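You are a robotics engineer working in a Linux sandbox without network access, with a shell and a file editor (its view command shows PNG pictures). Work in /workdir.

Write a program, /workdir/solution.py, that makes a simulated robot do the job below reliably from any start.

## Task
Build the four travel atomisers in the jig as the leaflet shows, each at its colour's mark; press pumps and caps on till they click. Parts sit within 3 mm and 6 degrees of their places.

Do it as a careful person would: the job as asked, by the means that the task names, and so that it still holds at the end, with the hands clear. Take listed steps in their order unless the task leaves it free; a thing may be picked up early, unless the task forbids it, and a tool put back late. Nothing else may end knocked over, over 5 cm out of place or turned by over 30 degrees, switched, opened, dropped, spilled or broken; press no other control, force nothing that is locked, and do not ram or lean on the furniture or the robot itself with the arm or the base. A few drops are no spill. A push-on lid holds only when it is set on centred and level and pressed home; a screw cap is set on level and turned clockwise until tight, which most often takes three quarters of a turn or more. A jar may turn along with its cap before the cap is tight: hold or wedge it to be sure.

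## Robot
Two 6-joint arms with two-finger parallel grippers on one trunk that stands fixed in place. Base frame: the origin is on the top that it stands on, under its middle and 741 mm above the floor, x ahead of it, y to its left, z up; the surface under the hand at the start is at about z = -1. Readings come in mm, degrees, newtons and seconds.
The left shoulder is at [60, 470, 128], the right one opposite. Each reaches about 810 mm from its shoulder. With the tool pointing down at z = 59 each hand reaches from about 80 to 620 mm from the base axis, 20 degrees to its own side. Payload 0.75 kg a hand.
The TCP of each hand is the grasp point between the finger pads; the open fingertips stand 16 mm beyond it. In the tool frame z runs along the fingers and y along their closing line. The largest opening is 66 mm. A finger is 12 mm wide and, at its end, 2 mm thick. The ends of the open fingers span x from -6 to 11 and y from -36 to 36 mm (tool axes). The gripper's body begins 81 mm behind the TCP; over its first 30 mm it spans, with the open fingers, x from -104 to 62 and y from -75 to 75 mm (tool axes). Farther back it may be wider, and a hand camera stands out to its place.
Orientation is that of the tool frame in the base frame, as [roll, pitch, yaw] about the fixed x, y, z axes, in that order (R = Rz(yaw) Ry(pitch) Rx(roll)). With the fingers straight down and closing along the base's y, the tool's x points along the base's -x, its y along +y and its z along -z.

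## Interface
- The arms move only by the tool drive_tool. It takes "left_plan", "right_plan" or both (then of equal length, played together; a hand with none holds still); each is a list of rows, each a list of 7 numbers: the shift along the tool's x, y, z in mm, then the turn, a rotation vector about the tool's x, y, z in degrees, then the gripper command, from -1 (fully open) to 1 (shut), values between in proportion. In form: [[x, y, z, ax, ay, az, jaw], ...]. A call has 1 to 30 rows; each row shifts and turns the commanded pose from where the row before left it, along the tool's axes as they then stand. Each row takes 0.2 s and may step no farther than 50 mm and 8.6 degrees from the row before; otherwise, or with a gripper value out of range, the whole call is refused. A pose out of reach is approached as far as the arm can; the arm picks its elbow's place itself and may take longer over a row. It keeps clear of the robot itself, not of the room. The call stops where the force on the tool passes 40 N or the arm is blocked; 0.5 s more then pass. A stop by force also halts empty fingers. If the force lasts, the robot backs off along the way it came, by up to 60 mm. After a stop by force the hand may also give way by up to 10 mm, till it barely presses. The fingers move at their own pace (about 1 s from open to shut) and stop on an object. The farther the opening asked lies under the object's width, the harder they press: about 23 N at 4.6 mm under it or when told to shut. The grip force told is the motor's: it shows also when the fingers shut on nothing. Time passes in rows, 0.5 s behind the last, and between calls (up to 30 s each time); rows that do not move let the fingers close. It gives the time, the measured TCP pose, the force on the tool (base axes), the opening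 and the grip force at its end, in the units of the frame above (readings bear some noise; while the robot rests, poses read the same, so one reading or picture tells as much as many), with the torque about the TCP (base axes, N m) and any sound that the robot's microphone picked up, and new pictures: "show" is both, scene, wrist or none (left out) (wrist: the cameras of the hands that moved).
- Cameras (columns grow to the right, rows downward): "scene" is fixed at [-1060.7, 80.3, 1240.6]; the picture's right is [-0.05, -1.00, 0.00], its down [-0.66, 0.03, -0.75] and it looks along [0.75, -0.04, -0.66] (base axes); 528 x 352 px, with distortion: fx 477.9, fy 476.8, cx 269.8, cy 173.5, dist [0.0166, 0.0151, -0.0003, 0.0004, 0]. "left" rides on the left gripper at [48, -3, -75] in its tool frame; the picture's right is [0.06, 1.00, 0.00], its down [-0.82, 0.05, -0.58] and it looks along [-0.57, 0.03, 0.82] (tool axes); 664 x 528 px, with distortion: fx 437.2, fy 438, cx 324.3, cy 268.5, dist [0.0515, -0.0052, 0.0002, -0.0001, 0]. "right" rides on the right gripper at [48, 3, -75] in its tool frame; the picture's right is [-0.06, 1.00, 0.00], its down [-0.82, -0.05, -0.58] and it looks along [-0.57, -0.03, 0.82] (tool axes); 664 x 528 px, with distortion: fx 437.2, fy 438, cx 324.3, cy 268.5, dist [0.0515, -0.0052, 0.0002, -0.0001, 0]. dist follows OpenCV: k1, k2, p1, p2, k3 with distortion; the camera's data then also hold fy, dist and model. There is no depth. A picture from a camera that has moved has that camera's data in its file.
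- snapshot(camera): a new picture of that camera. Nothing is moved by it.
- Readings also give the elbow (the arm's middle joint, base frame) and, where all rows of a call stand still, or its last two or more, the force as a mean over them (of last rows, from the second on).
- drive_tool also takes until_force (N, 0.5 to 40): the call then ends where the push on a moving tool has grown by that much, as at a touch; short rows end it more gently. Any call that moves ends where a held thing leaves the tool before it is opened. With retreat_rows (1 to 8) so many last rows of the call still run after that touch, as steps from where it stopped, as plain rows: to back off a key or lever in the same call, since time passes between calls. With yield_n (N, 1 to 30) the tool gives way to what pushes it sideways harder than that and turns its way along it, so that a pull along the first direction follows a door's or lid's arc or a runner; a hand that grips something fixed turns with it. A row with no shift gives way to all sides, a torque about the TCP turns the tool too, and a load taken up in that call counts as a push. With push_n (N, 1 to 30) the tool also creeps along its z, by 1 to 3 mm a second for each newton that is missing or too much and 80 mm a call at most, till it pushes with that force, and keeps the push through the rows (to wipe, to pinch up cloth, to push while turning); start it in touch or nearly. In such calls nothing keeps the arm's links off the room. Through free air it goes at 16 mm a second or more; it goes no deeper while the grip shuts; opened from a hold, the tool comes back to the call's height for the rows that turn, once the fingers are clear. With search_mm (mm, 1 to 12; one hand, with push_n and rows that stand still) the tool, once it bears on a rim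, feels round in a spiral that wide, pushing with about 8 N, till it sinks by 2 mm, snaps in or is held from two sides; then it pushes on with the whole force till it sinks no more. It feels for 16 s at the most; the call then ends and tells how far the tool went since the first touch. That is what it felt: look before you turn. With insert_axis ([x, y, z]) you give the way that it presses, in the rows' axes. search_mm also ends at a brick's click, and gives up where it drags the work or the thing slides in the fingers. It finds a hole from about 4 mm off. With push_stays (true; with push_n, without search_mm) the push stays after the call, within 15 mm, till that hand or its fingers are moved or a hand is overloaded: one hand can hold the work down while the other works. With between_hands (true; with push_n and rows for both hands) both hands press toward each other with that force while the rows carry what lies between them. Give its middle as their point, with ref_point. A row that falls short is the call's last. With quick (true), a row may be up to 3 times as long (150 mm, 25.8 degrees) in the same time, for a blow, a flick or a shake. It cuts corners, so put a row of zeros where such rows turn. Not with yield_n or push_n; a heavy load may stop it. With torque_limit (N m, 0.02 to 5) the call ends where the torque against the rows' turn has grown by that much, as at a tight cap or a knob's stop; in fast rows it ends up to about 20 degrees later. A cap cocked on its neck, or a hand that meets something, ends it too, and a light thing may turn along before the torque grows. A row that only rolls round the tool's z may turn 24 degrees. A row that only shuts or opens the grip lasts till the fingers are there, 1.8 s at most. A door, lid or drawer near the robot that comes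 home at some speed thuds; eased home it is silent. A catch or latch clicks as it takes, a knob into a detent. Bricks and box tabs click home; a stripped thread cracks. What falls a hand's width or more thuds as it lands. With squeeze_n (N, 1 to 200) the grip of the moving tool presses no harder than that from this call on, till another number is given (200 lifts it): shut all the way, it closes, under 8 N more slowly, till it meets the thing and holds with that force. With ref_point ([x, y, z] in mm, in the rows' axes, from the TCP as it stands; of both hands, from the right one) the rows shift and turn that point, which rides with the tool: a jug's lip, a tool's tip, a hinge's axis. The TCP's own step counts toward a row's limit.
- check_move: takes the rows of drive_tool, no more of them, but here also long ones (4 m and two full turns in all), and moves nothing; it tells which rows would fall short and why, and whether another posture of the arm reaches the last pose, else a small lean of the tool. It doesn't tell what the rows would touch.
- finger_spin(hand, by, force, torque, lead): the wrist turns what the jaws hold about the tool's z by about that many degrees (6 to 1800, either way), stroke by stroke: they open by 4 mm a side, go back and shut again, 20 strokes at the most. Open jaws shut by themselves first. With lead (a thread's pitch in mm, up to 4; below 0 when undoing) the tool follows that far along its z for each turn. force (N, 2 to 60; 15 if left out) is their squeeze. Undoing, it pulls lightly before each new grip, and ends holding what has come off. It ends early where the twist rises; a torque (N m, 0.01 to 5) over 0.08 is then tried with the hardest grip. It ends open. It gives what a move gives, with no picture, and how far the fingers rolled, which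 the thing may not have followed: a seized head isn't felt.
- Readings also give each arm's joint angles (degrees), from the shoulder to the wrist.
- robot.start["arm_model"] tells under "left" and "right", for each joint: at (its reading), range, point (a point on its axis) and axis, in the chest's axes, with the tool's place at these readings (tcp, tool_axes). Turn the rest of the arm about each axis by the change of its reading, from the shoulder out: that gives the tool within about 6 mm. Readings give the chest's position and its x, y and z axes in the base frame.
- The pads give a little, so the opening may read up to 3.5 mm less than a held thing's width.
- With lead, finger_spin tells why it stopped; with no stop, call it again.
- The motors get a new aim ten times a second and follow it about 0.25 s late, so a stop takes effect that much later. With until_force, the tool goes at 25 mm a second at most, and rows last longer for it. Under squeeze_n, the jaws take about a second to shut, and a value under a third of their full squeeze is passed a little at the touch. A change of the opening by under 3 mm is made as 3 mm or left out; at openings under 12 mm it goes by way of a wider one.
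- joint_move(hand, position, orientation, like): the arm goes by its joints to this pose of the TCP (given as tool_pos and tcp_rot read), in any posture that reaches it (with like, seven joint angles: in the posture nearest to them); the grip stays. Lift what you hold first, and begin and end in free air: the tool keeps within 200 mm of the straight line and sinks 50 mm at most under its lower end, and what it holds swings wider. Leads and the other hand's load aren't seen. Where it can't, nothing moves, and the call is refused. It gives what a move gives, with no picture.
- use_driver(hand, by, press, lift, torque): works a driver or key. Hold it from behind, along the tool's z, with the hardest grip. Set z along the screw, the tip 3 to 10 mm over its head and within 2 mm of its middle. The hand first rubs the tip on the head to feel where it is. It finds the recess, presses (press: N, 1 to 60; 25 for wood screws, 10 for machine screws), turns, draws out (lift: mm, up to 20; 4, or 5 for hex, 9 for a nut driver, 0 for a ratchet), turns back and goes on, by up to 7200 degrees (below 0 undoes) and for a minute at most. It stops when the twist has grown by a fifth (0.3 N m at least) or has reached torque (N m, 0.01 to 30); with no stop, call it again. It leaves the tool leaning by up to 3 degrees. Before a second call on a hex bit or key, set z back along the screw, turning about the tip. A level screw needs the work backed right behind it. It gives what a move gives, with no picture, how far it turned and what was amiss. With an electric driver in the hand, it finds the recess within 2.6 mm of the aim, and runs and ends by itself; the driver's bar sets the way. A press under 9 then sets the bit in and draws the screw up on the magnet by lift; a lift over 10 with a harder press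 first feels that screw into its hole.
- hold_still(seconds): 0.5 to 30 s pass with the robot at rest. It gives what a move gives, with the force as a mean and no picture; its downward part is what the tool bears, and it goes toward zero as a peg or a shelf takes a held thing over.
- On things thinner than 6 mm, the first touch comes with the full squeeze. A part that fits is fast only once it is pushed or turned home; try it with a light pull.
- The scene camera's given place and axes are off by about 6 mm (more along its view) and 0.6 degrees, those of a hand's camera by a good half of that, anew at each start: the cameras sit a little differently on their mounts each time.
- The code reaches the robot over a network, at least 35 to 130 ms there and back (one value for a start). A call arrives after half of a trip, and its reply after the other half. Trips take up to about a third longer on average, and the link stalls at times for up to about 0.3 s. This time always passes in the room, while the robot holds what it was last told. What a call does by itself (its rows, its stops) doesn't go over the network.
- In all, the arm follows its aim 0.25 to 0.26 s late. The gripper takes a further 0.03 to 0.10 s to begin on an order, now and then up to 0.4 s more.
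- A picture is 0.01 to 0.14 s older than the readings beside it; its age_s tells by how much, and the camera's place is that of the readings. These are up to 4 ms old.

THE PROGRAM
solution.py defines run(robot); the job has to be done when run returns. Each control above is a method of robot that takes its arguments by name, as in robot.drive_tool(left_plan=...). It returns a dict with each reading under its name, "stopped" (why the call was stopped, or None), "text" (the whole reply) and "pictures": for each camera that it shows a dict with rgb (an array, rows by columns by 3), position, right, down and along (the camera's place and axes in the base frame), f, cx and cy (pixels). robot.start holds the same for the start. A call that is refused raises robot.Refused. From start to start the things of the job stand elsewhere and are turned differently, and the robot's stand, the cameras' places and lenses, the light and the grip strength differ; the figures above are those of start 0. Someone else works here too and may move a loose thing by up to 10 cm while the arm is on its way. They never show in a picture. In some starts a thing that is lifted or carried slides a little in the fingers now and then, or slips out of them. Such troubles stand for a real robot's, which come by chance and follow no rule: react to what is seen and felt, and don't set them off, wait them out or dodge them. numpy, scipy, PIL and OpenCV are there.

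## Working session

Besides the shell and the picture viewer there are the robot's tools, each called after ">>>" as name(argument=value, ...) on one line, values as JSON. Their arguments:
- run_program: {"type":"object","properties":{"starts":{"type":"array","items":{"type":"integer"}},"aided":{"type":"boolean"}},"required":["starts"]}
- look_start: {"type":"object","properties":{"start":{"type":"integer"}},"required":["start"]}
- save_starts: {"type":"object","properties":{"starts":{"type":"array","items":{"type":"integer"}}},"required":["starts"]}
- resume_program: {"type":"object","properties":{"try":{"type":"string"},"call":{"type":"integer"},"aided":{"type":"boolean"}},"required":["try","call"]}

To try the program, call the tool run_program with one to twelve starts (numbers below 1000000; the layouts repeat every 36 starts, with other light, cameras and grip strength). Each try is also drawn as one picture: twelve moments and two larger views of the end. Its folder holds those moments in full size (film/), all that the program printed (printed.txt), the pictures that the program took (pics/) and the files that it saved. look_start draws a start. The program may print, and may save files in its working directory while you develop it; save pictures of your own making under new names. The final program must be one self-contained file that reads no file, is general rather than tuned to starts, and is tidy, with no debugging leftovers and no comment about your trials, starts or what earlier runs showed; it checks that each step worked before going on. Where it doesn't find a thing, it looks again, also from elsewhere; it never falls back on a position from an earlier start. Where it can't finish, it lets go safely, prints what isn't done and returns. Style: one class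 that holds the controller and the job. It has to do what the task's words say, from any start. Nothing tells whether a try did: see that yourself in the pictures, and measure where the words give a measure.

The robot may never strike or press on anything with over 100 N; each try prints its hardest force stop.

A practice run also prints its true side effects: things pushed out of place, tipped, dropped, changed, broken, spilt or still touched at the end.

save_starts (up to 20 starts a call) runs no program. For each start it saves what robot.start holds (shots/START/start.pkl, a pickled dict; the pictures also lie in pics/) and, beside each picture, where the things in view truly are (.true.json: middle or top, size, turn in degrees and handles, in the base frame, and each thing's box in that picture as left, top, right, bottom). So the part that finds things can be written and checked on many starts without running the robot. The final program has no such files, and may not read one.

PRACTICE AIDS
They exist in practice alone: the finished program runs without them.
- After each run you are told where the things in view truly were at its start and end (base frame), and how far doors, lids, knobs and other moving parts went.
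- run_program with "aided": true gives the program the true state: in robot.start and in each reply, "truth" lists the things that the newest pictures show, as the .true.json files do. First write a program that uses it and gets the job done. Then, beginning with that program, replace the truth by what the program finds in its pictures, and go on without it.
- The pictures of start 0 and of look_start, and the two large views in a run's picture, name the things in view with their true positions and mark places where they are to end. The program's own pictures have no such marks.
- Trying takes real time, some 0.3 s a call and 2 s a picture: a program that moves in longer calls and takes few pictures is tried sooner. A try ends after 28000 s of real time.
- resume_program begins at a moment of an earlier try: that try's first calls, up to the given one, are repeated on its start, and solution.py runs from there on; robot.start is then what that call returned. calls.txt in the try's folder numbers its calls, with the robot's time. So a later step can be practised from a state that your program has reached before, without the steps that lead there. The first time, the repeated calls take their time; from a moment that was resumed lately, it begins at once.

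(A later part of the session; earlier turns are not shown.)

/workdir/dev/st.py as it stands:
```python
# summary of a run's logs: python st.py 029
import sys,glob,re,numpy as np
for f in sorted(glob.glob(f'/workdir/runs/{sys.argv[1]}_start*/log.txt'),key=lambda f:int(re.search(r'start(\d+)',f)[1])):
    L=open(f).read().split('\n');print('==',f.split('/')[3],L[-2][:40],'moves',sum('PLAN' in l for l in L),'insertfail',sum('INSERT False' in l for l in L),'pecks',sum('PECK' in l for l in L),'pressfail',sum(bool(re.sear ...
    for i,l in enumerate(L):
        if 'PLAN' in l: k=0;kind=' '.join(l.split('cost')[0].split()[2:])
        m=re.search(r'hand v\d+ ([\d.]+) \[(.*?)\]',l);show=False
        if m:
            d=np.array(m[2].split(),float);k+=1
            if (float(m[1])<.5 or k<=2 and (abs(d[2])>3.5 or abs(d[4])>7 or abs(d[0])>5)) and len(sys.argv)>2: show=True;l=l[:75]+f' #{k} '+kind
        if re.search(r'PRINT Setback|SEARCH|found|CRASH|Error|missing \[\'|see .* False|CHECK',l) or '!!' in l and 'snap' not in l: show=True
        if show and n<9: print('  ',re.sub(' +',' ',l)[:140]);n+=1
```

>>> run_program(starts=[14,15,16,17,18,19,20,21,22,23,24,25], aided=true)

```text
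start 14: the program ran to its end; ended at 2237 s after 2016 calls; force stops 0; side effects: none; picture: runs/030_start14/film.png
truly, at the start (base frame, mm): pink shell middle [152.0, 99.0, 26.0], turned 134.0 degrees; glass vial middle [337.0, 263.0, 37.0], turned -115.0 degrees; gold shell middle [127.0, 286.0, 26.0], turned 34.0 degrees; glass vial middle [316.0, 220.0, 37.0], turned -115.0 degrees; teal shell middle [139.0, 221.0, 26.0], turned -22.0 degrees; glass vial middle [296.0, 176.0, 37.0], turned -115.0 degrees; purple shell middle [269.0, 362.0, 26.0], turned -129.0 degrees; glass vial middle [276.0, 133.0, 37.0], turned -115.0 degrees; spray pump middle [335.0, -225.0, 42.0], turned -101.0 degrees; pink cap middle [205.0, -231.0, 10.0], turned -1.0 degrees; spray pump middle [327.0, -272.0, 42.0], turned -101.0 degrees; gold cap middle [469.0, -169.0, 10.0], turned -28.0 degrees; spray pump middle [318.0, -319.0, 42.0], turned -101.0 degrees; teal cap middle [458.0, -44.0, 10.0], turned -78.0 degrees; spray pump middle [309.0, -366.0, 42.0], turned -101.0 degrees; purple cap middle [192.0, -62.0, 10.0], turned -150.0 degrees
truly, at the end (base frame, mm):

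start 15: the program ran to its end; ended at 1293 s after 941 calls; force stops 0; side effects: none; picture: runs/030_start15/film.png
truly, at the start (base frame, mm): pink shell middle [318.0, -36.0, 28.0], turned 76.0 degrees; glass vial middle [224.0, 341.0, 39.0], turned -39.0 degrees; gold shell middle [384.0, 88.0, 28.0], turned -61.0 degrees; glass vial middle [261.0, 311.0, 39.0], turned -39.0 degrees; teal shell middle [259.0, 77.0, 28.0], turned 30.0 degrees; glass vial middle [298.0, 280.0, 39.0], turned -39.0 degrees; purple shell middle [329.0, 39.0, 28.0], turned -28.0 degrees; glass vial middle [335.0, 250.0, 39.0], turned -39.0 degrees; spray pump middle [327.0, -148.0, 44.0], turned -51.0 degrees; pink cap middle [191.0, -151.0, 12.0], turned -140.0 degrees; spray pump middle [357.0, -185.0, 44.0], turned -51.0 degrees; gold cap middle [247.0, -219.0, 12.0], turned 133.0 degrees; spray pump middle [388.0, -222.0, 44.0], turned -51.0 degrees; teal cap middle [97.0, 84.0, 12.0], turned -33.0 degrees; purple cap middle [94.0, -55.0, 12.0], turned 168.0 degrees; leaflet middle [535.0, 162.0, 132.0], turned -84.0 degrees
truly, at the end (base frame, mm): pink shell middle [219.0, 85.0, 34.0], turned 75.0 degrees; teal shell middle [242.0, -20.0, 34.0], turned -52.0 degrees; purple shell middle [253.0, -73.0, 34.0], turned -26.0 degrees; pink cap middle [219.0, 85.0, 77.0], turned -98.0 degrees; teal cap middle [242.0, -20.0, 77.0], turned 41.0 degrees; purple cap middle [253.0, -73.0, 77.0], turned 95.0 degrees; vial holder middle [278.0, 298.0, 13.0], turned -39.0 degrees; pump holder middle [373.0, -204.0, 29.0], turned -50.0 degrees

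start 16: the program ran to its end; ended at 1542 s after 1233 calls; force stops 0; side effects: none; picture: runs/030_start16/film.png
truly, at the start (base frame, mm): pink shell middle [98.0, 6.0, 25.0], turned 48.0 degrees; glass vial middle [246.0, 281.0, 36.0], turned -119.0 degrees; gold shell middle [394.0, 343.0, 25.0], turned -21.0 degrees; glass vial middle [224.0, 239.0, 36.0], turned -119.0 degrees; teal shell middle [157.0, 385.0, 25.0], turned -62.0 degrees; glass vial middle [201.0, 197.0, 36.0], turned -119.0 degrees; purple shell middle [268.0, -106.0, 25.0], turned 6.0 degrees; glass vial middle [178.0, 155.0, 36.0], turned -119.0 degrees; spray pump middle [266.0, -265.0, 41.0], turned -87.0 degrees; pink cap middle [151.0, -304.0, 9.0], turned 132.0 degrees; gold cap middle [296.0, -501.0, 9.0], turned 127.0 degrees; spray pump middle [270.0, -360.0, 41.0], turned -87.0 degrees; teal cap middle [104.0, 67.0, 9.0], turned -22.0 degrees; purple cap middle [65.0, -93.0, 9.0], turned -107.0 degrees; pump holder middle [269.0, -336.0, 26.0], turned -87.0 degrees; vial holder middle [212.0, 218.0, 10.0], turned -119.0 degrees
truly, at the end (base frame, mm): pink shell middle [203.0, 14.0, 31.0], turned 92.0 degrees; gold shell middle [209.0, -40.0, 31.0], turned -77.0 degrees; teal shell middle [215.0, -94.0, 31.0], turned 58.0 degrees; purple shell middle [221.0, -147.0, 31.0], turned 15.0 degrees; glass vial middle [221.0, -148.0, 40.0], turned -154.0 degrees; pink cap middle [203.0, 14.0, 74.0], turned 148.0 degrees; gold cap middle [209.0, -40.0, 74.0], turned 132.0 degrees; teal cap middle [215.0, -94.0, 74.0], turned -60.0 degrees; spray pump middle [221.0, -148.0, 53.0], turned -40.0 degrees; purple cap middle [221.0, -147.0, 74.0], turned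 63.0 degrees; pump holder middle [269.0, -337.0, 26.0], turned -87.0 degrees; vial holder middle [215.0, 223.0, 10.0], turned -118.0 degrees

start 17: the program ran to its end; ended at 1514 s after 1162 calls; force stops 0; side effects: none; picture: runs/030_start17/film.png
truly, at the start (base frame, mm): pink shell middle [170.0, 280.0, 29.0], turned -52.0 degrees; glass vial middle [284.0, 460.0, 40.0], turned -107.0 degrees; gold shell middle [144.0, 339.0, 29.0], turned 152.0 degrees; glass vial middle [270.0, 414.0, 40.0], turned -107.0 degrees; teal shell middle [71.0, 238.0, 29.0], turned 100.0 degrees; glass vial middle [256.0, 368.0, 40.0], turned -107.0 degrees; purple shell middle [329.0, 144.0, 29.0], turned 114.0 degrees; glass vial middle [242.0, 322.0, 40.0], turned -107.0 degrees; spray pump middle [292.0, -62.0, 45.0], turned -104.0 degrees; pink cap middle [247.0, 35.0, 13.0], turned -2.0 degrees; spray pump middle [280.0, -108.0, 45.0], turned -104.0 degrees; gold cap middle [125.0, -286.0, 13.0], turned -110.0 degrees; spray pump middle [269.0, -155.0, 45.0], turned -104.0 degrees; teal cap middle [89.0, -98.0, 13.0], turned 61.0 degrees; spray pump middle [257.0, -201.0, 45.0], turned -104.0 degrees; purple cap middle [41.0, -174.0, 13.0], turned 135.0 degrees
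truly, at the end (base frame, mm): pink shell middle [156.0, 165.0, 35.0], turned -56.0 degrees; gold shell middle [161.0, 111.0, 35.0], turned -15.0 degrees; teal shell middle [165.0, 58.0, 35.0], turned 113.0 degrees; pink cap middle [156.0, 165.0, 78.0], turned -63.0 degrees; gold cap middle [161.0, 111.0, 78.0], turned -173.0 degrees; teal cap middle [165.0, 58.0, 78.0], turned -14.0 degrees; purple cap middle [170.0, 4.0, 78.0], turned 173.0 degrees; vial holder middle [261.0, 391.0, 14.0], turned -107.0 degrees; leaflet middle [477.0, 224.0, 132.0], turned -82.0 degrees

start 18: the program ran to its end; ended at 1376 s after 1014 calls; force stops 0; side effects: none; picture: runs/030_start18/film.png
truly, at the start (base frame, mm): pink shell middle [138.0, 31.0, 28.0], turned 95.0 degrees; glass vial middle [174.0, 373.0, 39.0], turned -77.0 degrees; gold shell middle [370.0, 92.0, 28.0], turned 107.0 degrees; glass vial middle [184.0, 326.0, 39.0], turned -77.0 degrees; teal shell middle [305.0, 457.0, 28.0], turned 30.0 degrees; glass vial middle [195.0, 279.0, 39.0], turned -77.0 degrees; purple shell middle [360.0, -33.0, 28.0], turned -141.0 degrees; glass vial middle [206.0, 232.0, 39.0], turned -77.0 degrees; spray pump middle [299.0, -140.0, 44.0], turned -50.0 degrees; pink cap middle [435.0, -1.0, 12.0], turned -21.0 degrees; spray pump middle [329.0, -176.0, 44.0], turned -50.0 degrees; gold cap middle [225.0, 10.0, 12.0], turned 64.0 degrees; spray pump middle [360.0, -213.0, 44.0], turned -50.0 degrees; teal cap middle [188.0, -66.0, 12.0], turned 106.0 degrees; spray pump middle [391.0, -250.0, 44.0], turned -50.0 degrees; purple cap middle [276.0, -402.0, 12.0], turned 122.0 degrees
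truly, at the end (base frame, mm): pink shell middle [268.0, 117.0, 34.0], turned 117.0 degrees; gold shell middle [273.0, 63.0, 34.0], turned 100.0 degrees; teal shell middle [278.0, 9.0, 34.0], turned -33.0 degrees; purple shell middle [283.0, -44.0, 34.0], turned -134.0 degrees; glass vial middle [283.0, -44.0, 43.0], turned -87.0 degrees; pink cap middle [268.0, 117.0, 77.0], turned -84.0 degrees; gold cap middle [273.0, 63.0, 77.0], turned -48.0 degrees; teal cap middle [278.0, 9.0, 77.0], turned -80.0 degrees; spray pump middle [283.0, -44.0, 56.0], turned -22.0 degrees; vial holder middle [189.0, 304.0, 13.0], turned -77.0 degrees; pump holder middle [343.0, -197.0, 29.0], turned -50.0 degrees

start 19: the program ran to its end; ended at 1302 s after 925 calls; force stops 0; side effects: none; picture: runs/030_start19/film.png
truly, at the start (base frame, mm): pink shell middle [282.0, 246.0, 28.0], turned 78.0 degrees; glass vial middle [375.0, 292.0, 39.0], turned -99.0 degrees; gold shell middle [442.0, 225.0, 28.0], turned -106.0 degrees; glass vial middle [368.0, 244.0, 39.0], turned -99.0 degrees; teal shell middle [421.0, 76.0, 28.0], turned -140.0 degrees; glass vial middle [361.0, 197.0, 39.0], turned -99.0 degrees; purple shell middle [262.0, 173.0, 28.0], turned 97.0 degrees; glass vial middle [353.0, 149.0, 39.0], turned -99.0 degrees; spray pump middle [278.0, -302.0, 44.0], turned -110.0 degrees; pink cap middle [116.0, -156.0, 12.0], turned -81.0 degrees; spray pump middle [262.0, -348.0, 44.0], turned -110.0 degrees; gold cap middle [352.0, -281.0, 12.0], turned -149.0 degrees; spray pump middle [246.0, -393.0, 44.0], turned -110.0 degrees; teal cap middle [56.0, -261.0, 12.0], turned 170.0 degrees; spray pump middle [229.0, -438.0, 44.0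], turned -110.0 degrees; purple cap middle [160.0, -41.0, 12.0], turned 52.0 degrees
truly, at the end (base frame, mm): pink shell middle [273.0, 33.0, 34.0], turned 59.0 degrees; gold shell middle [264.0, -20.0, 34.0], turned -143.0 degrees; teal shell middle [254.0, -73.0, 34.0], turned -161.0 degrees; glass vial middle [254.0, -73.0, 43.0], turned -140.0 degrees; purple shell middle [245.0, -127.0, 34.0], turned 63.0 degrees; glass vial middle [245.0, -127.0, 43.0], turned -142.0 degrees; pink cap middle [273.0, 33.0, 77.0], turned 125.0 degrees; gold cap middle [264.0, -20.0, 77.0], turned -144.0 degrees; spray pump middle [254.0, -73.0, 56.0], turned -82.0 degrees; teal cap middle [254.0, -73.0, 77.0], turned -11.0 degrees; spray pump middle [245.0, -127.0, 56.0], turned -83.0 degrees; purple cap middle [245.0, -127.0, 77.0], turned -15.0 degrees; pump holder middle [255.0, -371.0, 29.0], turned -110.0 degrees; vial holder middle [363.0, 222.0, 13.0], turned -99.0 degrees

start 20: the program ran to its end; ended at 2127 s after 1785 calls; force stops 0; side effects: none; picture: runs/030_start20/film.png
truly, at the start (base frame, mm): pink shell middle [351.0, 522.0, 24.0], turned -86.0 degrees; glass vial middle [306.0, 344.0, 35.0], turned -84.0 degrees; gold shell middle [198.0, 477.0, 24.0], turned -36.0 degrees; glass vial middle [311.0, 296.0, 35.0], turned -84.0 degrees; teal shell middle [51.0, 242.0, 24.0], turned -111.0 degrees; purple shell middle [417.0, 447.0, 24.0], turned 4.0 degrees; spray pump middle [298.0, -103.0, 40.0], turned -88.0 degrees; pink cap middle [368.0, -135.0, 8.0], turned -48.0 degrees; spray pump middle [300.0, -151.0, 40.0], turned -88.0 degrees; gold cap middle [157.0, 30.0, 8.0], turned 53.0 degrees; spray pump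 middle [302.0, -199.0, 40.0], turned -88.0 degrees; teal cap middle [339.0, 11.0, 8.0], turned 100.0 degrees; spray pump middle [304.0, -247.0, 40.0], turned -88.0 degrees; purple cap middle [101.0, -320.0, 8.0], turned -49.0 degrees; pump holder middle [301.0, -175.0, 25.0], turned -88.0 degrees; leaflet middle [496.0, 166.0, 127.0], turned -93.0 degrees
truly, at the end (base frame, mm): pink shell middle [240.0, 139.0, 30.0], turned -166.0 degrees; gold shell middle [241.0, 85.0, 30.0], turned 26.0 degrees; teal shell middle [242.0, 31.0, 30.0], turned -83.0 degrees; purple shell middle [242.0, -24.0, 30.0], turned -53.0 degrees; pink cap middle [240.0, 139.0, 73.0], turned -26.0 degrees; gold cap middle [241.0, 85.0, 73.0], turned -86.0 degrees; teal cap middle [242.0, 31.0, 73.0], turned -120.0 degrees; purple cap middle [242.0, -24.0, 73.0], turned -125.0 degrees; vial holder middle [317.0, 281.0, 9.0], turned -82.0 degrees; pump holder middle [305.0, -175.0, 25.0], turned -92.0 degrees

start 21: the program ran to its end; ended at 1484 s after 1131 calls; force stops 0; side effects: none; picture: runs/030_start21/film.png
truly, at the start (base frame, mm): pink shell middle [304.0, 71.0, 20.0], turned -129.0 degrees; glass vial middle [237.0, 333.0, 31.0], turned -51.0 degrees; gold shell middle [93.0, 190.0, 20.0], turned 60.0 degrees; glass vial middle [267.0, 296.0, 31.0], turned -51.0 degrees; teal shell middle [104.0, 46.0, 20.0], turned -83.0 degrees; glass vial middle [297.0, 258.0, 31.0], turned -51.0 degrees; purple shell middle [156.0, 219.0, 20.0], turned 40.0 degrees; glass vial middle [327.0, 221.0, 31.0], turned -51.0 degrees; spray pump middle [408.0, -112.0, 36.0], turned -97.0 degrees; pink cap middle [180.0, -134.0, 4.0], turned 12.0 degrees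; spray pump middle [403.0, -160.0, 36.0], turned -97.0 degrees; gold cap middle [334.0, -388.0, 4.0], turned -29.0 degrees; spray pump middle [397.0, -207.0, 36.0], turned -97.0 degrees; teal cap middle [143.0, -50.0, 4.0], turned -168.0 degrees; spray pump middle [391.0, -255.0, 36.0], turned -97.0 degrees; purple cap middle [212.0, -31.0, 4.0], turned -140.0 degrees
truly, at the end (base frame, mm): pink shell middle [257.0, 48.0, 26.0], turned -168.0 degrees; gold shell middle [271.0, -3.0, 26.0], turned 76.0 degrees; teal shell middle [283.0, -56.0, 26.0], turned -49.0 degrees; purple shell middle [297.0, -108.0, 26.0], turned 26.0 degrees; pink cap middle [257.0, 48.0, 69.0], turned -128.0 degrees; gold cap middle [271.0, -3.0, 69.0], turned -96.0 degrees; teal cap middle [283.0, -56.0, 69.0], turned -29.0 degrees; purple cap middle [297.0, -108.0, 69.0], turned 130.0 degrees; vial holder middle [283.0, 279.0, 5.0], turned -51.0 degrees; pump holder middle [400.0, -184.0, 21.0], turned -97.0 degrees

start 22: the program ran to its end; ended at 1252 s after 927 calls; force stops 0; side effects: none; picture: runs/030_start22/film.png
truly, at the start (base frame, mm): pink shell middle [228.0, 360.0, 26.0], turned 34.0 degrees; glass vial middle [313.0, 225.0, 37.0], turned -75.0 degrees; gold shell middle [320.0, -133.0, 26.0], turned -157.0 degrees; glass vial middle [326.0, 178.0, 37.0], turned -75.0 degrees; teal shell middle [127.0, 64.0, 26.0], turned -71.0 degrees; glass vial middle [339.0, 132.0, 37.0], turned -75.0 degrees; purple shell middle [340.0, -76.0, 26.0], turned -129.0 degrees; glass vial middle [352.0, 86.0, 37.0], turned -75.0 degrees; spray pump middle [357.0, -301.0, 42.0], turned -87.0 degrees; pink cap middle [410.0, -156.0, 10.0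], turned 32.0 degrees; spray pump middle [359.0, -349.0, 42.0], turned -87.0 degrees; gold cap middle [437.0, -301.0, 10.0], turned 40.0 degrees; spray pump middle [362.0, -397.0, 42.0], turned -87.0 degrees; teal cap middle [194.0, -265.0, 10.0], turned 161.0 degrees; spray pump middle [365.0, -445.0, 42.0], turned -87.0 degrees; purple cap middle [271.0, -336.0, 10.0], turned -104.0 degrees
truly, at the end (base frame, mm): pink shell middle [270.0, 3.0, 32.0], turned -31.0 degrees; glass vial middle [270.0, 4.0, 41.0], turned -103.0 degrees; gold shell middle [275.0, -51.0, 32.0], turned 75.0 degrees; glass vial middle [275.0, -51.0, 41.0], turned -101.0 degrees; teal shell middle [280.0, -104.0, 32.0], turned -39.0 degrees; glass vial middle [280.0, -104.0, 41.0], turned -93.0 degrees; purple shell middle [284.0, -158.0, 32.0], turned -130.0 degrees; glass vial middle [284.0, -158.0, 41.0], turned -73.0 degrees; spray pump middle [270.0, 4.0, 54.0], turned -48.0 degrees; pink cap middle [270.0, 3.0, 75.0], turned -25.0 degrees; spray pump middle [275.0, -51.0, 54.0], turned -42.0 degrees; gold cap middle [275.0, -51.0, 75.0], turned -14.0 degrees; spray pump middle [280.0, -104.0, 54.0], turned -41.0 degrees; teal cap middle [280.0, -104.0, 75.0], turned 89.0 degrees; purple cap middle [284.0, -158.0, 75.0], turned 84.0 degrees; pump holder middle [361.0, -373.0, 27.0], turned -87.0 degrees

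start 23: the program ran to its end; ended at 1437 s after 1120 calls; force stops 0; side effects: none; picture: runs/030_start23/film.png
truly, at the start (base frame, mm): pink shell middle [394.0, 83.0, 21.0], turned -101.0 degrees; glass vial middle [293.0, 368.0, 32.0], turned -99.0 degrees; gold shell middle [345.0, 27.0, 21.0], turned -22.0 degrees; teal shell middle [126.0, -19.0, 21.0], turned 179.0 degrees; glass vial middle [277.0, 273.0, 32.0], turned -99.0 degrees; purple shell middle [282.0, 158.0, 21.0], turned -63.0 degrees; glass vial middle [269.0, 226.0, 32.0], turned -99.0 degrees; spray pump middle [247.0, -262.0, 37.0], turned -76.0 degrees; pink cap middle [365.0, -143.0, 5.0], turned 35.0 degrees; spray pump middle [259.0, -308.0, 37.0], turned -76.0 degrees; spray pump middle [270.0, -355.0, 37.0], turned -76.0 degrees; teal cap middle [179.0, -213.0, 5.0], turned -66.0 degrees; spray pump middle [281.0, -402.0, 37.0], turned -76.0 degrees; purple cap middle [385.0, -231.0, 5.0], turned -77.0 degrees; pump holder middle [264.0, -332.0, 22.0], turned -76.0 degrees; vial holder middle [281.0, 297.0, 6.0], turned -99.0 degrees
truly, at the end (base frame, mm): pink shell middle [291.0, 59.0, 27.0], turned -112.0 degrees; gold shell middle [281.0, 5.0, 27.0], turned -26.0 degrees; teal shell middle [272.0, -48.0, 27.0], turned 130.0 degrees; purple shell middle [262.0, -101.0, 27.0], turned -66.0 degrees; glass vial middle [262.0, -100.0, 36.0], turned -138.0 degrees; pink cap middle [291.0, 59.0, 70.0], turned -127.0 degrees; gold cap middle [281.0, 5.0, 70.0], turned 169.0 degrees; teal cap middle [272.0, -48.0, 70.0], turned -129.0 degrees; spray pump middle [262.0, -100.0, 49.0], turned -34.0 degrees; purple cap middle [262.0, -101.0, 70.0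], turned 151.0 degrees; pump holder middle [264.0, -332.0, 22.0], turned -77.0 degrees; vial holder middle [280.0, 298.0, 6.0], turned -99.0 degrees

start 24: the program ran to its end; ended at 1429 s after 974 calls; force stops 0; side effects: none; picture: runs/030_start24/film.png
truly, at the start (base frame, mm): pink shell middle [373.0, 67.0, 21.0], turned -94.0 degrees; glass vial middle [407.0, 323.0, 32.0], turned -58.0 degrees; gold shell middle [328.0, -103.0, 21.0], turned 82.0 degrees; glass vial middle [432.0, 282.0, 32.0], turned -58.0 degrees; teal shell middle [102.0, 232.0, 21.0], turned -29.0 degrees; glass vial middle [457.0, 241.0, 32.0], turned -58.0 degrees; purple shell middle [308.0, 322.0, 21.0], turned 26.0 degrees; glass vial middle [482.0, 200.0, 32.0], turned -58.0 degrees; spray pump middle [278.0, -178.0, 37.0], turned -106.0 degrees; pink cap middle [135.0, -94.0, 5.0], turned -94.0 degrees; spray pump middle [265.0, -225.0, 37.0], turned -106.0 degrees; gold cap middle [97.0, -280.0, 5.0], turned 23.0 degrees; spray pump middle [252.0, -271.0, 37.0], turned -106.0 degrees; teal cap middle [165.0, 49.0, 5.0], turned 93.0 degrees; spray pump middle [239.0, -317.0, 37.0], turned -106.0 degrees; purple cap middle [339.0, -22.0, 5.0], turned 65.0 degrees
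truly, at the end (base frame, mm): pink shell middle [271.0, 89.0, 27.0], turned -105.0 degrees; gold shell middle [268.0, 35.0, 27.0], turned 97.0 degrees; teal shell middle [265.0, -20.0, 27.0], turned -18.0 degrees; purple shell middle [261.0, -74.0, 27.0], turned -15.0 degrees; pink cap middle [271.0, 89.0, 70.0], turned -87.0 degrees; gold cap middle [268.0, 35.0, 70.0], turned 114.0 degrees; teal cap middle [265.0, -20.0, 70.0], turned 110.0 degrees; purple cap middle [261.0, -74.0, 70.0], turned 96.0 degrees; pump holder middle [258.0, -248.0, 22.0], turned -106.0 degrees; vial holder middle [443.0, 262.0, 6.0], turned -58.0 degrees

start 25: the program ran to its end; ended at 1551 s after 1168 calls; force stops 0; side effects: none; picture: runs/030_start25/film.png
truly, at the start (base frame, mm): pink shell middle [377.0, -62.0, 26.0], turned -83.0 degrees; glass vial middle [310.0, 345.0, 37.0], turned -106.0 degrees; gold shell middle [273.0, 447.0, 26.0], turned 0.0 degrees; glass vial middle [296.0, 299.0, 37.0], turned -106.0 degrees; teal shell middle [404.0, -7.0, 26.0], turned 94.0 degrees; purple shell middle [125.0, 317.0, 26.0], turned 13.0 degrees; glass vial middle [270.0, 207.0, 37.0], turned -106.0 degrees; spray pump middle [238.0, -163.0, 42.0], turned -94.0 degrees; pink cap middle [343.0, -254.0, 10.0], turned 128.0 degrees; spray pump middle [235.0, -211.0, 42.0], turned -94.0 degrees; gold cap middle [155.0, -263.0, 10.0], turned -14.0 degrees; spray pump middle [231.0, -259.0, 42.0], turned -94.0 degrees; teal cap middle [456.0, -345.0, 10.0], turned -9.0 degrees; spray pump middle [228.0, -306.0, 42.0], turned -94.0 degrees; purple cap middle [349.0, -125.0, 10.0], turned 164.0 degrees; pump holder middle [233.0, -235.0, 27.0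], turned -94.0 degrees
truly, at the end (base frame, mm): gold shell middle [281.0, 42.0, 32.0], turned -55.0 degrees; teal shell middle [275.0, -12.0, 32.0], turned 108.0 degrees; glass vial middle [275.0, -11.0, 41.0], turned -129.0 degrees; purple shell middle [269.0, -65.0, 32.0], turned -125.0 degrees; pink cap middle [287.0, 96.0, 75.0], turned -87.0 degrees; spray pump middle [275.0, -11.0, 54.0], turned -82.0 degrees; gold cap middle [281.0, 42.0, 75.0], turned -118.0 degrees; teal cap middle [275.0, -12.0, 75.0], turned -16.0 degrees; purple cap middle [269.0, -65.0, 75.0], turned -11.0 degrees; vial holder middle [289.0, 278.0, 11.0], turned -106.0 degrees; pump holder middle [231.0, -235.0, 27.0], turned -94.0 degrees
```

```bash
cd /workdir/dev; python st.py 030
```

```text
== 030_start14 2016/2237 END [3, 4, 4, 4] moves 23 insertfail 19 pecks 9 pressfail 0
   963/1136 PRINT Setback: the cap does not go in
   1592/1824 PRINT Setback: the cap does not go in
   1985/2172 PRINT Setback: the cap does not go in
   2002/2194 see v299 gold cap False 0.00 [0. 0. 0.] [316. -25.9 76.4]/0 
   2002/2194 SEARCH gold cap [316. -25.9 54.4]
   2006/2206 found [315.5 -26.5 78.4]/0 
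   2006/2206 see v301 teal cap False 0.00 [0. 0. 0.] [315.1 -80.3 76.4]/0 
   2006/2206 SEARCH teal cap [315.1 -80.3 54.4]
   2010/2218 found [315.7 -80.2 78.4]/0 
== 030_start15 941/1293 END [4, 4, 4, 4] moves 23 insertfail 0 pecks 1 pressfail 0
   923/1239 see v167 pink cap False 0.00 [0. 0. 0.] [227.9 86.1 77.7]/0 T[219, 85, 77]/0
   923/1239 SEARCH pink cap [227.9 86.1 55.7]
   927/1250 found [228. 85.3 79.7]/0 T[219, 85, 77]/0
   927/1250 see v169 gold cap False 0.00 [0. 0. 0.] [238.9 33.5 77.7]/0 T[230, 33, 77]/0
   927/1250 SEARCH gold cap [238.9 33.5 55.7]
   931/1262 found [238.7 33. 79.7]/0 T[230, 33, 77]/0
   931/1262 see v171 teal cap False 0.00 [0. 0. 0.] [249.7 -20. 77.7]/0 T[242, -20, 77]/0
   931/1262 SEARCH teal cap [249.7 -20. 55.7]
   935/1274 found [250.1 -20.2 79.7]/0 T[242, -20, 77]/0
== 030_start16 1233/1542 END [4, 4, 4, 4] moves 22 insertfail 4 pecks 12 pressfail 0
   137/243 !! ["left hand out of reach, approached as far as the arm can: row 3 (row 3: the arm would meet the robot's body; short by 7.0 mm an
   1133/1381 see v168 purple cap False 0.35 [0. 0. 0.] [ 107.8 -230.7 4.6]/90 T[108, -245, 9]/90
   1133/1381 SEARCH purple cap [ 107.8 -230.7 4.6]
   1137/1386 found [ 109.8 -245.5 5.6]/90 T[108, -245, 9]/90
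   1215/1485 see v181 pink cap False 0.00 [0. 0. 0.] [203.2 13.7 71.9]/0 T[203, 14, 74]/0
   1215/1485 SEARCH pink cap [203.2 13.7 49.9]
   1219/1498 found [203.7 13.6 73.9]/0 T[203, 14, 74]/0
   1219/1498 see v183 gold cap False 0.00 [0. 0. 0.] [210.4 -39.3 71.9]/0 T[209, -40, 74]/0
   1219/1498 SEARCH gold cap [210.4 -39.3 49.9]
== 030_start17 1162/1514 END [4, 4, 4, 4] moves 25 insertfail 2 pecks 11 pressfail 0
   197/319 see v61 gold shell False 0.47 [0. 0. 0.] [271.3 160.1 9.5]/90 T[278, 165, 13]/90
   198/320 SEARCH gold shell [271.3 160.1 9.5]
   202/326 found [276.4 162.1 8.3]/90 T[278, 165, 13]/90
   1144/1460 see v190 pink cap False 0.00 [0. 0. 0.] [154. 163.3 75.6]/0 T[156, 165, 78]/0
   1144/1460 SEARCH pink cap [154. 163.3 53.6]
   1148/1471 found [153.4 163.7 77.6]/0 T[156, 165, 78]/0
   1148/1471 see v192 gold cap False 0.00 [0. 0. 0.] [157.4 108.8 75.6]/0 T[161, 111, 78]/0
   1148/1471 SEARCH gold cap [157.4 108.8 53.6]
   1152/1484 found [156.8 108.3 77.6]/0 T[161, 111, 78]/0
== 030_start18 1014/1376 END [4, 4, 4, 4] moves 22 insertfail 1 pecks 12 pressfail 0
   996/1318 see v175 pink cap False 0.00 [0. 0. 0.] [271. 118.8 77.5]/0 T[268, 117, 77]/0
   996/1318 SEARCH pink cap [271. 118.8 55.5]
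   1000/1330 found [270.3 118.1 79.5]/0 T[268, 117, 77]/0
   1000/1330 see v177 gold cap False 0.00 [0. 0. 0.] [276.1 64.5 77.5]/0 T[273, 63, 77]/0
   1000/1330 SEARCH gold cap [276.1 64.5 55.5]
   1004/1343 found [276. 64.3 79.5]/0 T[273, 63, 77]/0
   1004/1343 see v179 teal cap False 0.00 [0. 0. 0.] [280.9 10.7 77.5]/0 T[278, 9, 77]/0
   1004/1343 SEARCH teal cap [280.9 10.7 55.5]
   1008/1357 found [280.7 10.3 79.5]/0 T[278, 9, 77]/0
== 030_start19 925/1302 END [4, 4, 4, 4] moves 21 insertfail 1 pecks 3 pressfail 0
   907/1244 see v161 pink cap False 0.00 [0. 0. 0.] [270.4 35.3 76.5]/0 T[273, 33, 77]/0
   907/1244 SEARCH pink cap [270.4 35.3 54.5]
   911/1256 found [270.5 35.1 78.5]/0 T[273, 33, 77]/0
   911/1256 see v163 gold cap False 0.00 [0. 0. 0.] [260.6 -17.5 76.5]/0 T[264, -20, 77]/0
   911/1256 SEARCH gold cap [260.6 -17.5 54.5]
   915/1269 found [260.4 -17.4 78.5]/0 T[264, -20, 77]/0
   915/1269 see v165 teal cap False 0.00 [0. 0. 0.] [250.9 -70.6 76.5]/0 T[254, -73, 77]/0
   915/1269 SEARCH teal cap [250.9 -70.6 54.5]
   919/1282 found [250.6 -71. 78.5]/0 T[254, -73, 77]/0
== 030_start20 1785/2127 END [4, 4, 4, 4] moves 26 insertfail 23 pecks 24 pressfail 0
   167/271 !! ["left hand out of reach, approached as far as the arm can: row 2 (row 2: the arm would meet the robot's body; short by 4.0 mm an
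   661/793 PRINT Setback: the pump does not go in
   813/933 PRINT Setback: the pump does not go in
   965/1076 PRINT Setback: the pump does not go in
   1254/1404 see v172 pink cap False 0.53 [0. 0. 0.] [ 373.5 -135.8 9.2]/90 T[368, -135, 8]/90
   1254/1404 SEARCH pink cap [ 373.5 -135.8 9.2]
   1260/1419 found [ 372.6 -135.8 7.5]/90 T[368, -135, 8]/90
   1299/1464 see v181 pink cap False 0.38 [0. 0. 0.] [ 198.6 -260.6 7.4]/90 T[196, -249, 8]/90
   1299/1464 SEARCH pink cap [ 198.6 -260.6 7.4]
== 030_start21 1131/1484 END [4, 4, 4, 4] moves 24 insertfail 2 pecks 8 pressfail 0
   908/1161 see v156 teal cap False 0.00 [0. 0. 0.] [144.3 -49.3 1.6]/90 T[68, -67, 4]/90
   909/1162 SEARCH teal cap [144.3 -49.3 1.6]
   915/1176 found [ 68.8 -65. 2.6]/90 T[68, -67, 4]/90
   1113/1428 see v185 pink cap False 0.00 [0. 0. 0.] [259.1 49.6 68. ]/0 T[257, 48, 69]/0
   1113/1428 SEARCH pink cap [259.1 49.6 46. ]
   1117/1441 found [259.1 49.3 70. ]/0 T[257, 48, 69]/0
   1117/1441 see v187 gold cap False 0.00 [0. 0. 0.] [272.4 -2. 68. ]/0 T[271, -3, 69]/0
   1117/1441 SEARCH gold cap [272.4 -2. 46. ]
   1121/1453 found [272.3 -2.9 70. ]/0 T[271, -3, 69]/0
== 030_start22 927/1252 END [4, 4, 4, 4] moves 21 insertfail 1 pecks 3 pressfail 0
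   909/1194 see v162 pink cap False 0.00 [0. 0. 0.] [270.3 5.6 75.6]/0 T[270, 3, 75]/0
   909/1194 SEARCH pink cap [270.3 5.6 53.6]
   913/1207 found [270. 5.5 77.6]/0 T[270, 3, 75]/0
   913/1207 see v164 gold cap False 0.00 [0. 0. 0.] [275.8 -48.2 75.6]/0 T[275, -51, 75]/0
   913/1207 SEARCH gold cap [275.8 -48.2 53.6]
   917/1219 found [275.5 -48.4 77.6]/0 T[275, -51, 75]/0
   917/1219 see v166 teal cap False 0.00 [0. 0. 0.] [ 279.7 -102.3 75.6]/0 T[280, -104, 75]/0
   917/1219 SEARCH teal cap [ 279.7 -102.3 53.6]
   921/1232 found [ 280. -102. 77.6]/0 T[280, -104, 75]/0
== 030_start23 1120/1437 END [4, 4, 4, 4] moves 20 insertfail 4 pecks 21 pressfail 0
   1102/1381 see v182 pink cap False 0.00 [0. 0. 0.] [295. 60.2 69.1]/0 T[291, 59, 70]/0
   1102/1381 SEARCH pink cap [295. 60.2 47.1]
   1106/1394 found [293.9 59.7 71.1]/0 T[291, 59, 70]/0
   1106/1394 see v184 gold cap False 0.00 [0. 0. 0.] [283.8 6.6 69.1]/0 T[281, 5, 70]/0
   1106/1394 SEARCH gold cap [283.8 6.6 47.1]
   1110/1407 found [284.2 6.3 71.1]/0 T[281, 5, 70]/0
   1110/1407 see v186 teal cap False 0.00 [0. 0. 0.] [275.3 -46.2 69.1]/0 T[272, -48, 70]/0
   1110/1407 SEARCH teal cap [275.3 -46.2 47.1]
   1114/1419 found [274.7 -46.4 71.1]/0 T[272, -48, 70]/0
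== 030_start24 974/1429 END [4, 4, 4, 4] moves 23 insertfail 0 pecks 1 pressfail 0
   956/1367 see v170 pink cap False 0.00 [0. 0. 0.] [267.4 87.2 67.7]/0 T[271, 89, 70]/0
   956/1367 SEARCH pink cap [267.4 87.2 45.7]
   960/1379 found [266.4 86.1 69.7]/0 T[271, 89, 70]/0
   960/1379 see v172 gold cap False 0.00 [0. 0. 0.] [262.2 32.8 67.7]/0 T[268, 35, 70]/0
   960/1379 SEARCH gold cap [262.2 32.8 45.7]
   964/1393 found [262. 32.3 69.7]/0 T[268, 35, 70]/0
   964/1393 see v174 teal cap False 0.00 [0. 0. 0.] [258.6 -21.7 67.7]/0 T[265, -20, 70]/0
   964/1393 SEARCH teal cap [258.6 -21.7 45.7]
   968/1408 found [258.7 -20.7 69.7]/0 T[265, -20, 70]/0
== 030_start25 1168/1551 END [4, 4, 4, 4] moves 23 insertfail 5 pecks 14 pressfail 0
   514/690 PRINT Setback: the pump has turned in the fingers
   1150/1492 see v194 pink cap False 0.00 [0. 0. 0.] [284.5 97.9 75.8]/0 T[287, 96, 75]/0
   1150/1492 SEARCH pink cap [284.5 97.9 53.8]
   1154/1504 found [283.5 96.8 77.8]/0 T[287, 96, 75]/0
   1154/1504 see v196 gold cap False 0.00 [0. 0. 0.] [278.1 43.4 75.8]/0 T[281, 42, 75]/0
   1154/1504 SEARCH gold cap [278.1 43.4 53.8]
   1158/1517 found [278.2 43.1 77.8]/0 T[281, 42, 75]/0
   1158/1517 see v198 teal cap False 0.00 [0. 0. 0.] [273.3 -10.5 75.8]/0 T[275, -12, 75]/0
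   1158/1517 SEARCH teal cap [273.3 -10.5 53.8]
```

```bash
cd /workdir/runs; awk -F/ '$1>500 && $1<665' 030_start20/log.txt | sed 's/  */ /g' | cut -c1-130 | head -50; echo; grep -n "PLAN" 030_start14/log.txt | sed -n 13,18p | cut -c1-140;  awk -F/ '$1>560 && $1<960' 030_start14/log.txt | sed 's/  */ /g' | cut -c1-130 | grep -B25 -m1 -A12 "INSERT False"
```

```text
504/626 align n1 0.8 sink n3 -0.2 [-1.5 2.6 47.8 1.5 2.3] F[-3. 6. 1.] T[243, 139, 86]/3
506/629 hand v96 0.79 [ 1.2 0.1 -0.3 0. -0.8] 16.4 [244.9 135.5 70.6]/1 T[242, 137, 69]/1
509/632 sink n2 0.6 [-1.1 1.1 2.6 0.2 0.4] F[-2. 3. 4.] T[241, 139, 41]/1
509/632 INSERT True [-1.1 1.1 2.6 0.2 0.4] F[-2. 3. 4.] T[241, 139, 41]/1
513/637 see v97 vial True 0.73 [-0.5 1. 0.6] [243.2 137.8 40.6]/0 T[240, 139, 39]/0
513/637 DUMP vial0 cpu 46
513/637 PLAN pump left 32 cost 1.0 0.6 room 12 39 to 0 [243.4 137.4] 0 [68 36 69 -2 42 2] [ 62 -7 131 -2 25 2]
515/640 see v98 pump True 0.76 [-0.5 0.3 0.9] [ 301.7 -104.4 42. ]/0 T[298, -103, 40]/0
517/643 see v99 pump True 0.81 [-0. 0.1 -0.1] [ 301.7 -104.3 41.9]/0 T[298, -103, 40]/0
528/652 align n9 1.0 sink n1 0.4 
531/657 hand v100 0.37 [0. 0. 0. 0. 0.] 9.8 [ 309.8 -102.1 122.9]/0 T[303, -102, 121]/5
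533/662 hand v101 0.43 [0. 0. 0. 0. 0.] 9.8 [241.9 136.8 137.4]/1 T[236, 137, 135]/5
541/670 align n2 0.7 sink n5 7.4 [-1.5 8.7 59.4 3.7 1.4] F[-6. 8. 4.] T[243, 140, 112]/9
541/670 PECK
543/672 hand v102 0.45 [-25.9 -3.7 11.4 0.7 23.5] 9.8 [243. 148.7 126.2]/25 T[244, 141, 116]/9
543/672 INSERT False [-27.3 4.8 74.7 4.8 24.6] F[ 3. -6. -3.] T[244, 141, 116]/9
547/680 hand v103 0.51 [-2.3 0.7 -0.7 1.6 0.9] 9.8 [246.6 135.8 139.5]/3 T[229, 134, 135]/24
562/693 align n6 0.4 sink n8 -0.3 [ 0.5 0.7 51.7 -0.9 -2.2] F[-5. 4. 2.] T[228, 134, 103]/27
564/695 hand v104 0.92 [ 30. 1.6 1.5 2.8 -25.2] 9.8 [230.6 133.7 87.8]/26 T[226, 135, 86]/25
564/695 INSERT False [ 30.3 2. 36.5 2.9 -25.4] F[ 8. -5. 3.] T[226, 135, 86]/25
568/704 hand v105 0.78 [-0.2 0.6 0.1 0.5 0. ] 9.8 [243.6 139.4 133.6]/2 T[241, 140, 131]/2
585/719 align n12 3.3 sink n4 9.1 [ 3.8 11.5 61.1 10.9 0.4] F[-3. 9. 4.] T[246, 137, 113]/10
587/720 hand v106 0.79 [-2.2 -0.1 -0.2 -0. 2.1] 9.8 [249.6 138.7 116.5]/12 T[248, 140, 114]/11
587/720 INSERT False [-0.3 13.6 62.2 11.4 2.7] F[ 3. -4. -7.] T[248, 140, 114]/11
590/724 hand v107 0.75 [ 0.4 -0.9 -0.1 -0.8 -0.2] 9.8 [246.5 137.2 136.3]/1 T[245, 138, 134]/0
608/740 align n12 2.4 sink n5 0.6 [ 5.7 10.8 52.6 9.5 -1.3] F[-1. 6. 0.] T[249, 139, 105]/10
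610/742 hand v108 0.77 [-0.6 1.1 0.1 0.9 0.5] 9.8 [251.9 136.8 99.3]/2 T[250, 138, 97]/2
610/742 INSERT False [ 6.6 5.7 44.3 1.6 -1.4] F[ 7. -9. 7.] T[250, 138, 97]/2
613/746 hand v109 0.75 [ 0.7 0. 0.1 -0. -0.8] 9.8 [245.8 137.4 136.5]/1 T[244, 139, 134]/1
633/763 align n12 2.7 sink n7 0.4 [ 8.4 15.4 52.4 10.1 -1.7] F[-0. 6. -0.] T[254, 140, 105]/10
635/765 hand v110 0.76 [ 0.3 -0.1 -0.1 -0.1 -0.1] 9.8 [249.8 139.1 93.8]/1 T[247, 141, 92]/1
635/765 INSERT False [ 4. 5.3 38.7 0.9 -1. ] F[ 5. -12. 2.] T[247, 141, 92]/1
638/771 hand v111 0.78 [-0.7 0.7 0. 0.5 0.5] 9.8 [246.6 137.8 138.5]/1 T[245, 139, 136]/1
658/787 align n12 3.9 sink n7 1.0 [ 4.7 20.8 53. 12.9 0.5] F[-2. 5. 1.] T[256, 139, 105]/12
660/790 hand v112 0.75 [-0. -0. -0. 0. 0.1] 9.8 [253.8 137.6 92.5]/2 T[251, 138, 90]/1
660/790 INSERT False [ 4.7 9.1 37.4 1.2 -0.9] F[ 4. -6. 10.] T[251, 138, 90]/1
661/793 SETBACK the pump does not go in
661/793 DUMP setback661 cpu 57
661/793 PRINT Setback: the pump does not go in
663/795 hand v113 0.89 [-0.2 -0.2 0. -0.1 0.2] 9.8 [252.1 -25.1 136.9]/1 T[249, -24, 135]/0

198:603/799 PLAN pink cap right -45 cost 3.3 1.5 room 8 30 to None [ 155. -180.] 0 [  61   31   99   -2   94 -168] [ 82  30  96 -14  95 -15]
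206:630/835 PLAN pink cap right 18 cost 0.0 0.2 room 31 24 to 0 [316.1  28.1] 0 [ 72  -7 140   0  28   0] [63 30 72  0 58  0]
292:979/1158 PLAN gold cap right -90 cost 0.0 0.1 room 15 17 to None [ 220.7 -307.3] 90 [36 35 76  0 66  9] [ 52 -10 144   0  44  72]
300:1010/1195 PLAN gold cap right 55 cost 1.0 1.5 room 13 31 to None [ 110. -255.] 0 [ 90  -2 148 -42  53 -40] [  57   22  117   20   91 -16
308:1043/1239 PLAN gold cap right 10 cost 0.0 0.0 room 22 26 to 1 [315.5 -26.5] 0 [ 76 -20 150   0  38   0] [60 26 77  0 64  0]
329:1097/1301 PLAN teal cap right -55 cost 3.3 2.7 room 5 8 to None [ 185. -300.] 0 [ 59  48  60 -37  68  94] [ 67  24 115 -13  93  -9]
606/805 see v119 pink cap True 0.72 [ 0.4 -0.5 0.4] [ 204.1 -234.5 9.8]/90 T[205, -231, 10]/90
608/808 see v120 pink cap True 0.67 [0.3 0.6 0.5] [ 204.4 -233.9 10.3]/90 T[205, -231, 10]/90
612/811 align n2 1.0 sink n1 0.2 
615/815 hand v121 0.81 [ 0.9 0.2 0.4 0.2 -0.2] 24.6 [ 203.1 -233.1 35. ]/91 T[204, -230, 34]/90
619/823 hand v122 0.76 [-0.3 -0.1 -1.1 0.2 -0.7] 24.6 [ 154.6 -178.2 41.4]/1 T[154, -175, 42]/180
626/830 sink n6 14.4 [-4.2 0.9 -1.6 0.3 1.9] F[ -4. -11. 10.] T[153, -179, 19]/180
630/835 see v123 pink cap True 0.66 [-0.7 1.2 0.1] [ 151.3 -181.9 18.9]/0 T[152, -179, 19]/180
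630/835 PLAN pink cap right 18 cost 0.0 0.2 room 31 24 to 0 [316.1 28.1] 0 [ 72 -7 140 0 28 0] [63 30 72 0 58 0]
633/840 see v124 pink cap True 0.76 [ 1.5 2.5 -1.1] [ 152.8 -179.4 17.8]/0 T[152, -179, 19]/180
635/842 see v125 pink cap True 0.75 [-0.2 -0.4 0.7] [ 152.7 -179.8 18.5]/0 T[152, -179, 19]/180
640/846 align n1 0.7 sink n3 -0.1 
643/851 hand v126 0.82 [ 0. -0.3 0.6 -0. -0.4] 24.8 [ 151.4 -178.3 45.3]/0 T[151, -177, 45]/180
646/856 hand v127 0.84 [-0.4 0.1 0.9 -0.1 -1.7] 24.8 [317.9 28. 140.4]/2 T[316, 32, 139]/180
656/865 align n3 0.9 sink n6 21.5 [ 6.5 -1.8 38. 0.5 -1.3] F[ -6. -10. 10.] T[318, 36, 116]/177
657/866 hand v128 0.79 [-1.3 0.1 0. 0.3 4.4] 24.8 [321.1 32.9 116.3]/3 T[318, 36, 116]/176
666/874 align n4 0.7 sink n5 21.4 [ 4. -0.9 37.9 0.8 3.8] F[ -9. -16. 6.] T[317, 35, 115]/176
667/875 hand v129 0.82 [ 0.1 -0. -0.1 -0. 0.1] 24.8 [319.6 32.3 116.2]/4 T[317, 35, 115]/176
673/880 align n1 0.1 sink n5 21.0 [ 5. -1.4 37.5 0.9 3.7] F[-3. -5. 12.] T[318, 36, 115]/176
674/881 hand v130 0.82 [ 0. -0. 0. -0. -0.] 24.8 [320.6 33.1 115.9]/4 T[318, 36, 115]/176
685/889 align n6 0.4 sink n5 21.2 [ 1.7 1.4 37.7 0.9 4.8] F[ -8. -13. 8.] T[314, 34, 116]/175
686/890 hand v131 0.81 [ 0.1 0. 0. 0. -0.2] 24.8 [316.7 31.7 116. ]/5 T[314, 35, 115]/175
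692/895 align n1 0.2 sink n5 21.2 [ 7. 1.1 37.7 0.8 4.4] F[ -9. -18. 6.] T[317, 39, 115]/175
693/896 hand v132 0.79 [ 0. -0. 0. -0. -0.] 24.8 [319.5 36.3 116. ]/4 T[317, 39, 115]/175
704/905 align n5 0.8 sink n6 21.3 [ 5.3 -2.1 37.8 0.7 5.1] F[ -7. -15. 9.] T[319, 36, 116]/175
705/906 hand v133 0.83 [ 0.1 0. 0. 0. -0.1] 24.8 [321.8 33.8 116.1]/5 T[319, 36, 116]/175
705/906 INSERT False [ 5.8 -2.1 37.8 0.8 4.9] F[ -7. -15. 8.] T[319, 36, 116]/175
708/909 hand v134 0.83 [-0.1 0. 0. 0. 0. ] 24.8 [317.1 28.7 132.8]/0 T[314, 31, 132]/180
718/918 align n4 0.5 sink n5 20.5 [ 4.6 -0.4 37. -0.3 -1.2] F[ -7. -14. 7.] T[315, 34, 115]/178
719/919 hand v135 0.85 [-1.5 0. 0.6 0.1 3.1] 24.8 [318.1 31.2 115.9]/2 T[315, 34, 115]/178
727/925 align n3 0.9 sink n5 21.0 [ 2.2 -0.5 37.5 -0.8 2.3] F[ -5. -11. 10.] T[315, 33, 115]/177
728/926 hand v136 0.82 [ 0. 0. 0. 0. -0.] 24.8 [317.7 30.6 115.8]/2 T[315, 33, 115]/177
738/934 align n5 0.6 sink n5 21.0 [ 4.2 -1.2 37.5 -1.2 2.2] F[ -6. -16. 6.] T[316, 35, 115]/177
739/935 hand v137 0.85 [ 0. 0. -0. 0.1 -0. ] 24.8 [319.1 32.1 115.8]/2 T[316, 35, 115]/177
745/940 align n1 0.3 sink n5 20.9 [ 2.6 0.4 37.4 -1.3 3.3] F[ -7. -15. 8.] T[314, 34, 115]/176
746/941 hand v138 0.80 [ 0. -0. -0. -0. -0.1] 24.8 [317.1 31.8 115.8]/4 T[314, 34, 115]/176
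754/947 align n2 0.7 sink n6 21.1 [ 4.4 2.7 37.6 -1.2 3.1] F[ -6. -14. 10.] T[313, 37, 115]/177
755/948 hand v139 0.78 [ 0.1 -0. 0. -0. -0.1] 24.8 [315.8 34.4 115.9]/3 T[313, 37, 115]/177
763/954 align n3 0.7 sink n5 21.1 [ 4.1 0.4 37.6 -0.6 3.7] F[ -8. -16. 6.] T[315, 36, 115]/177
```

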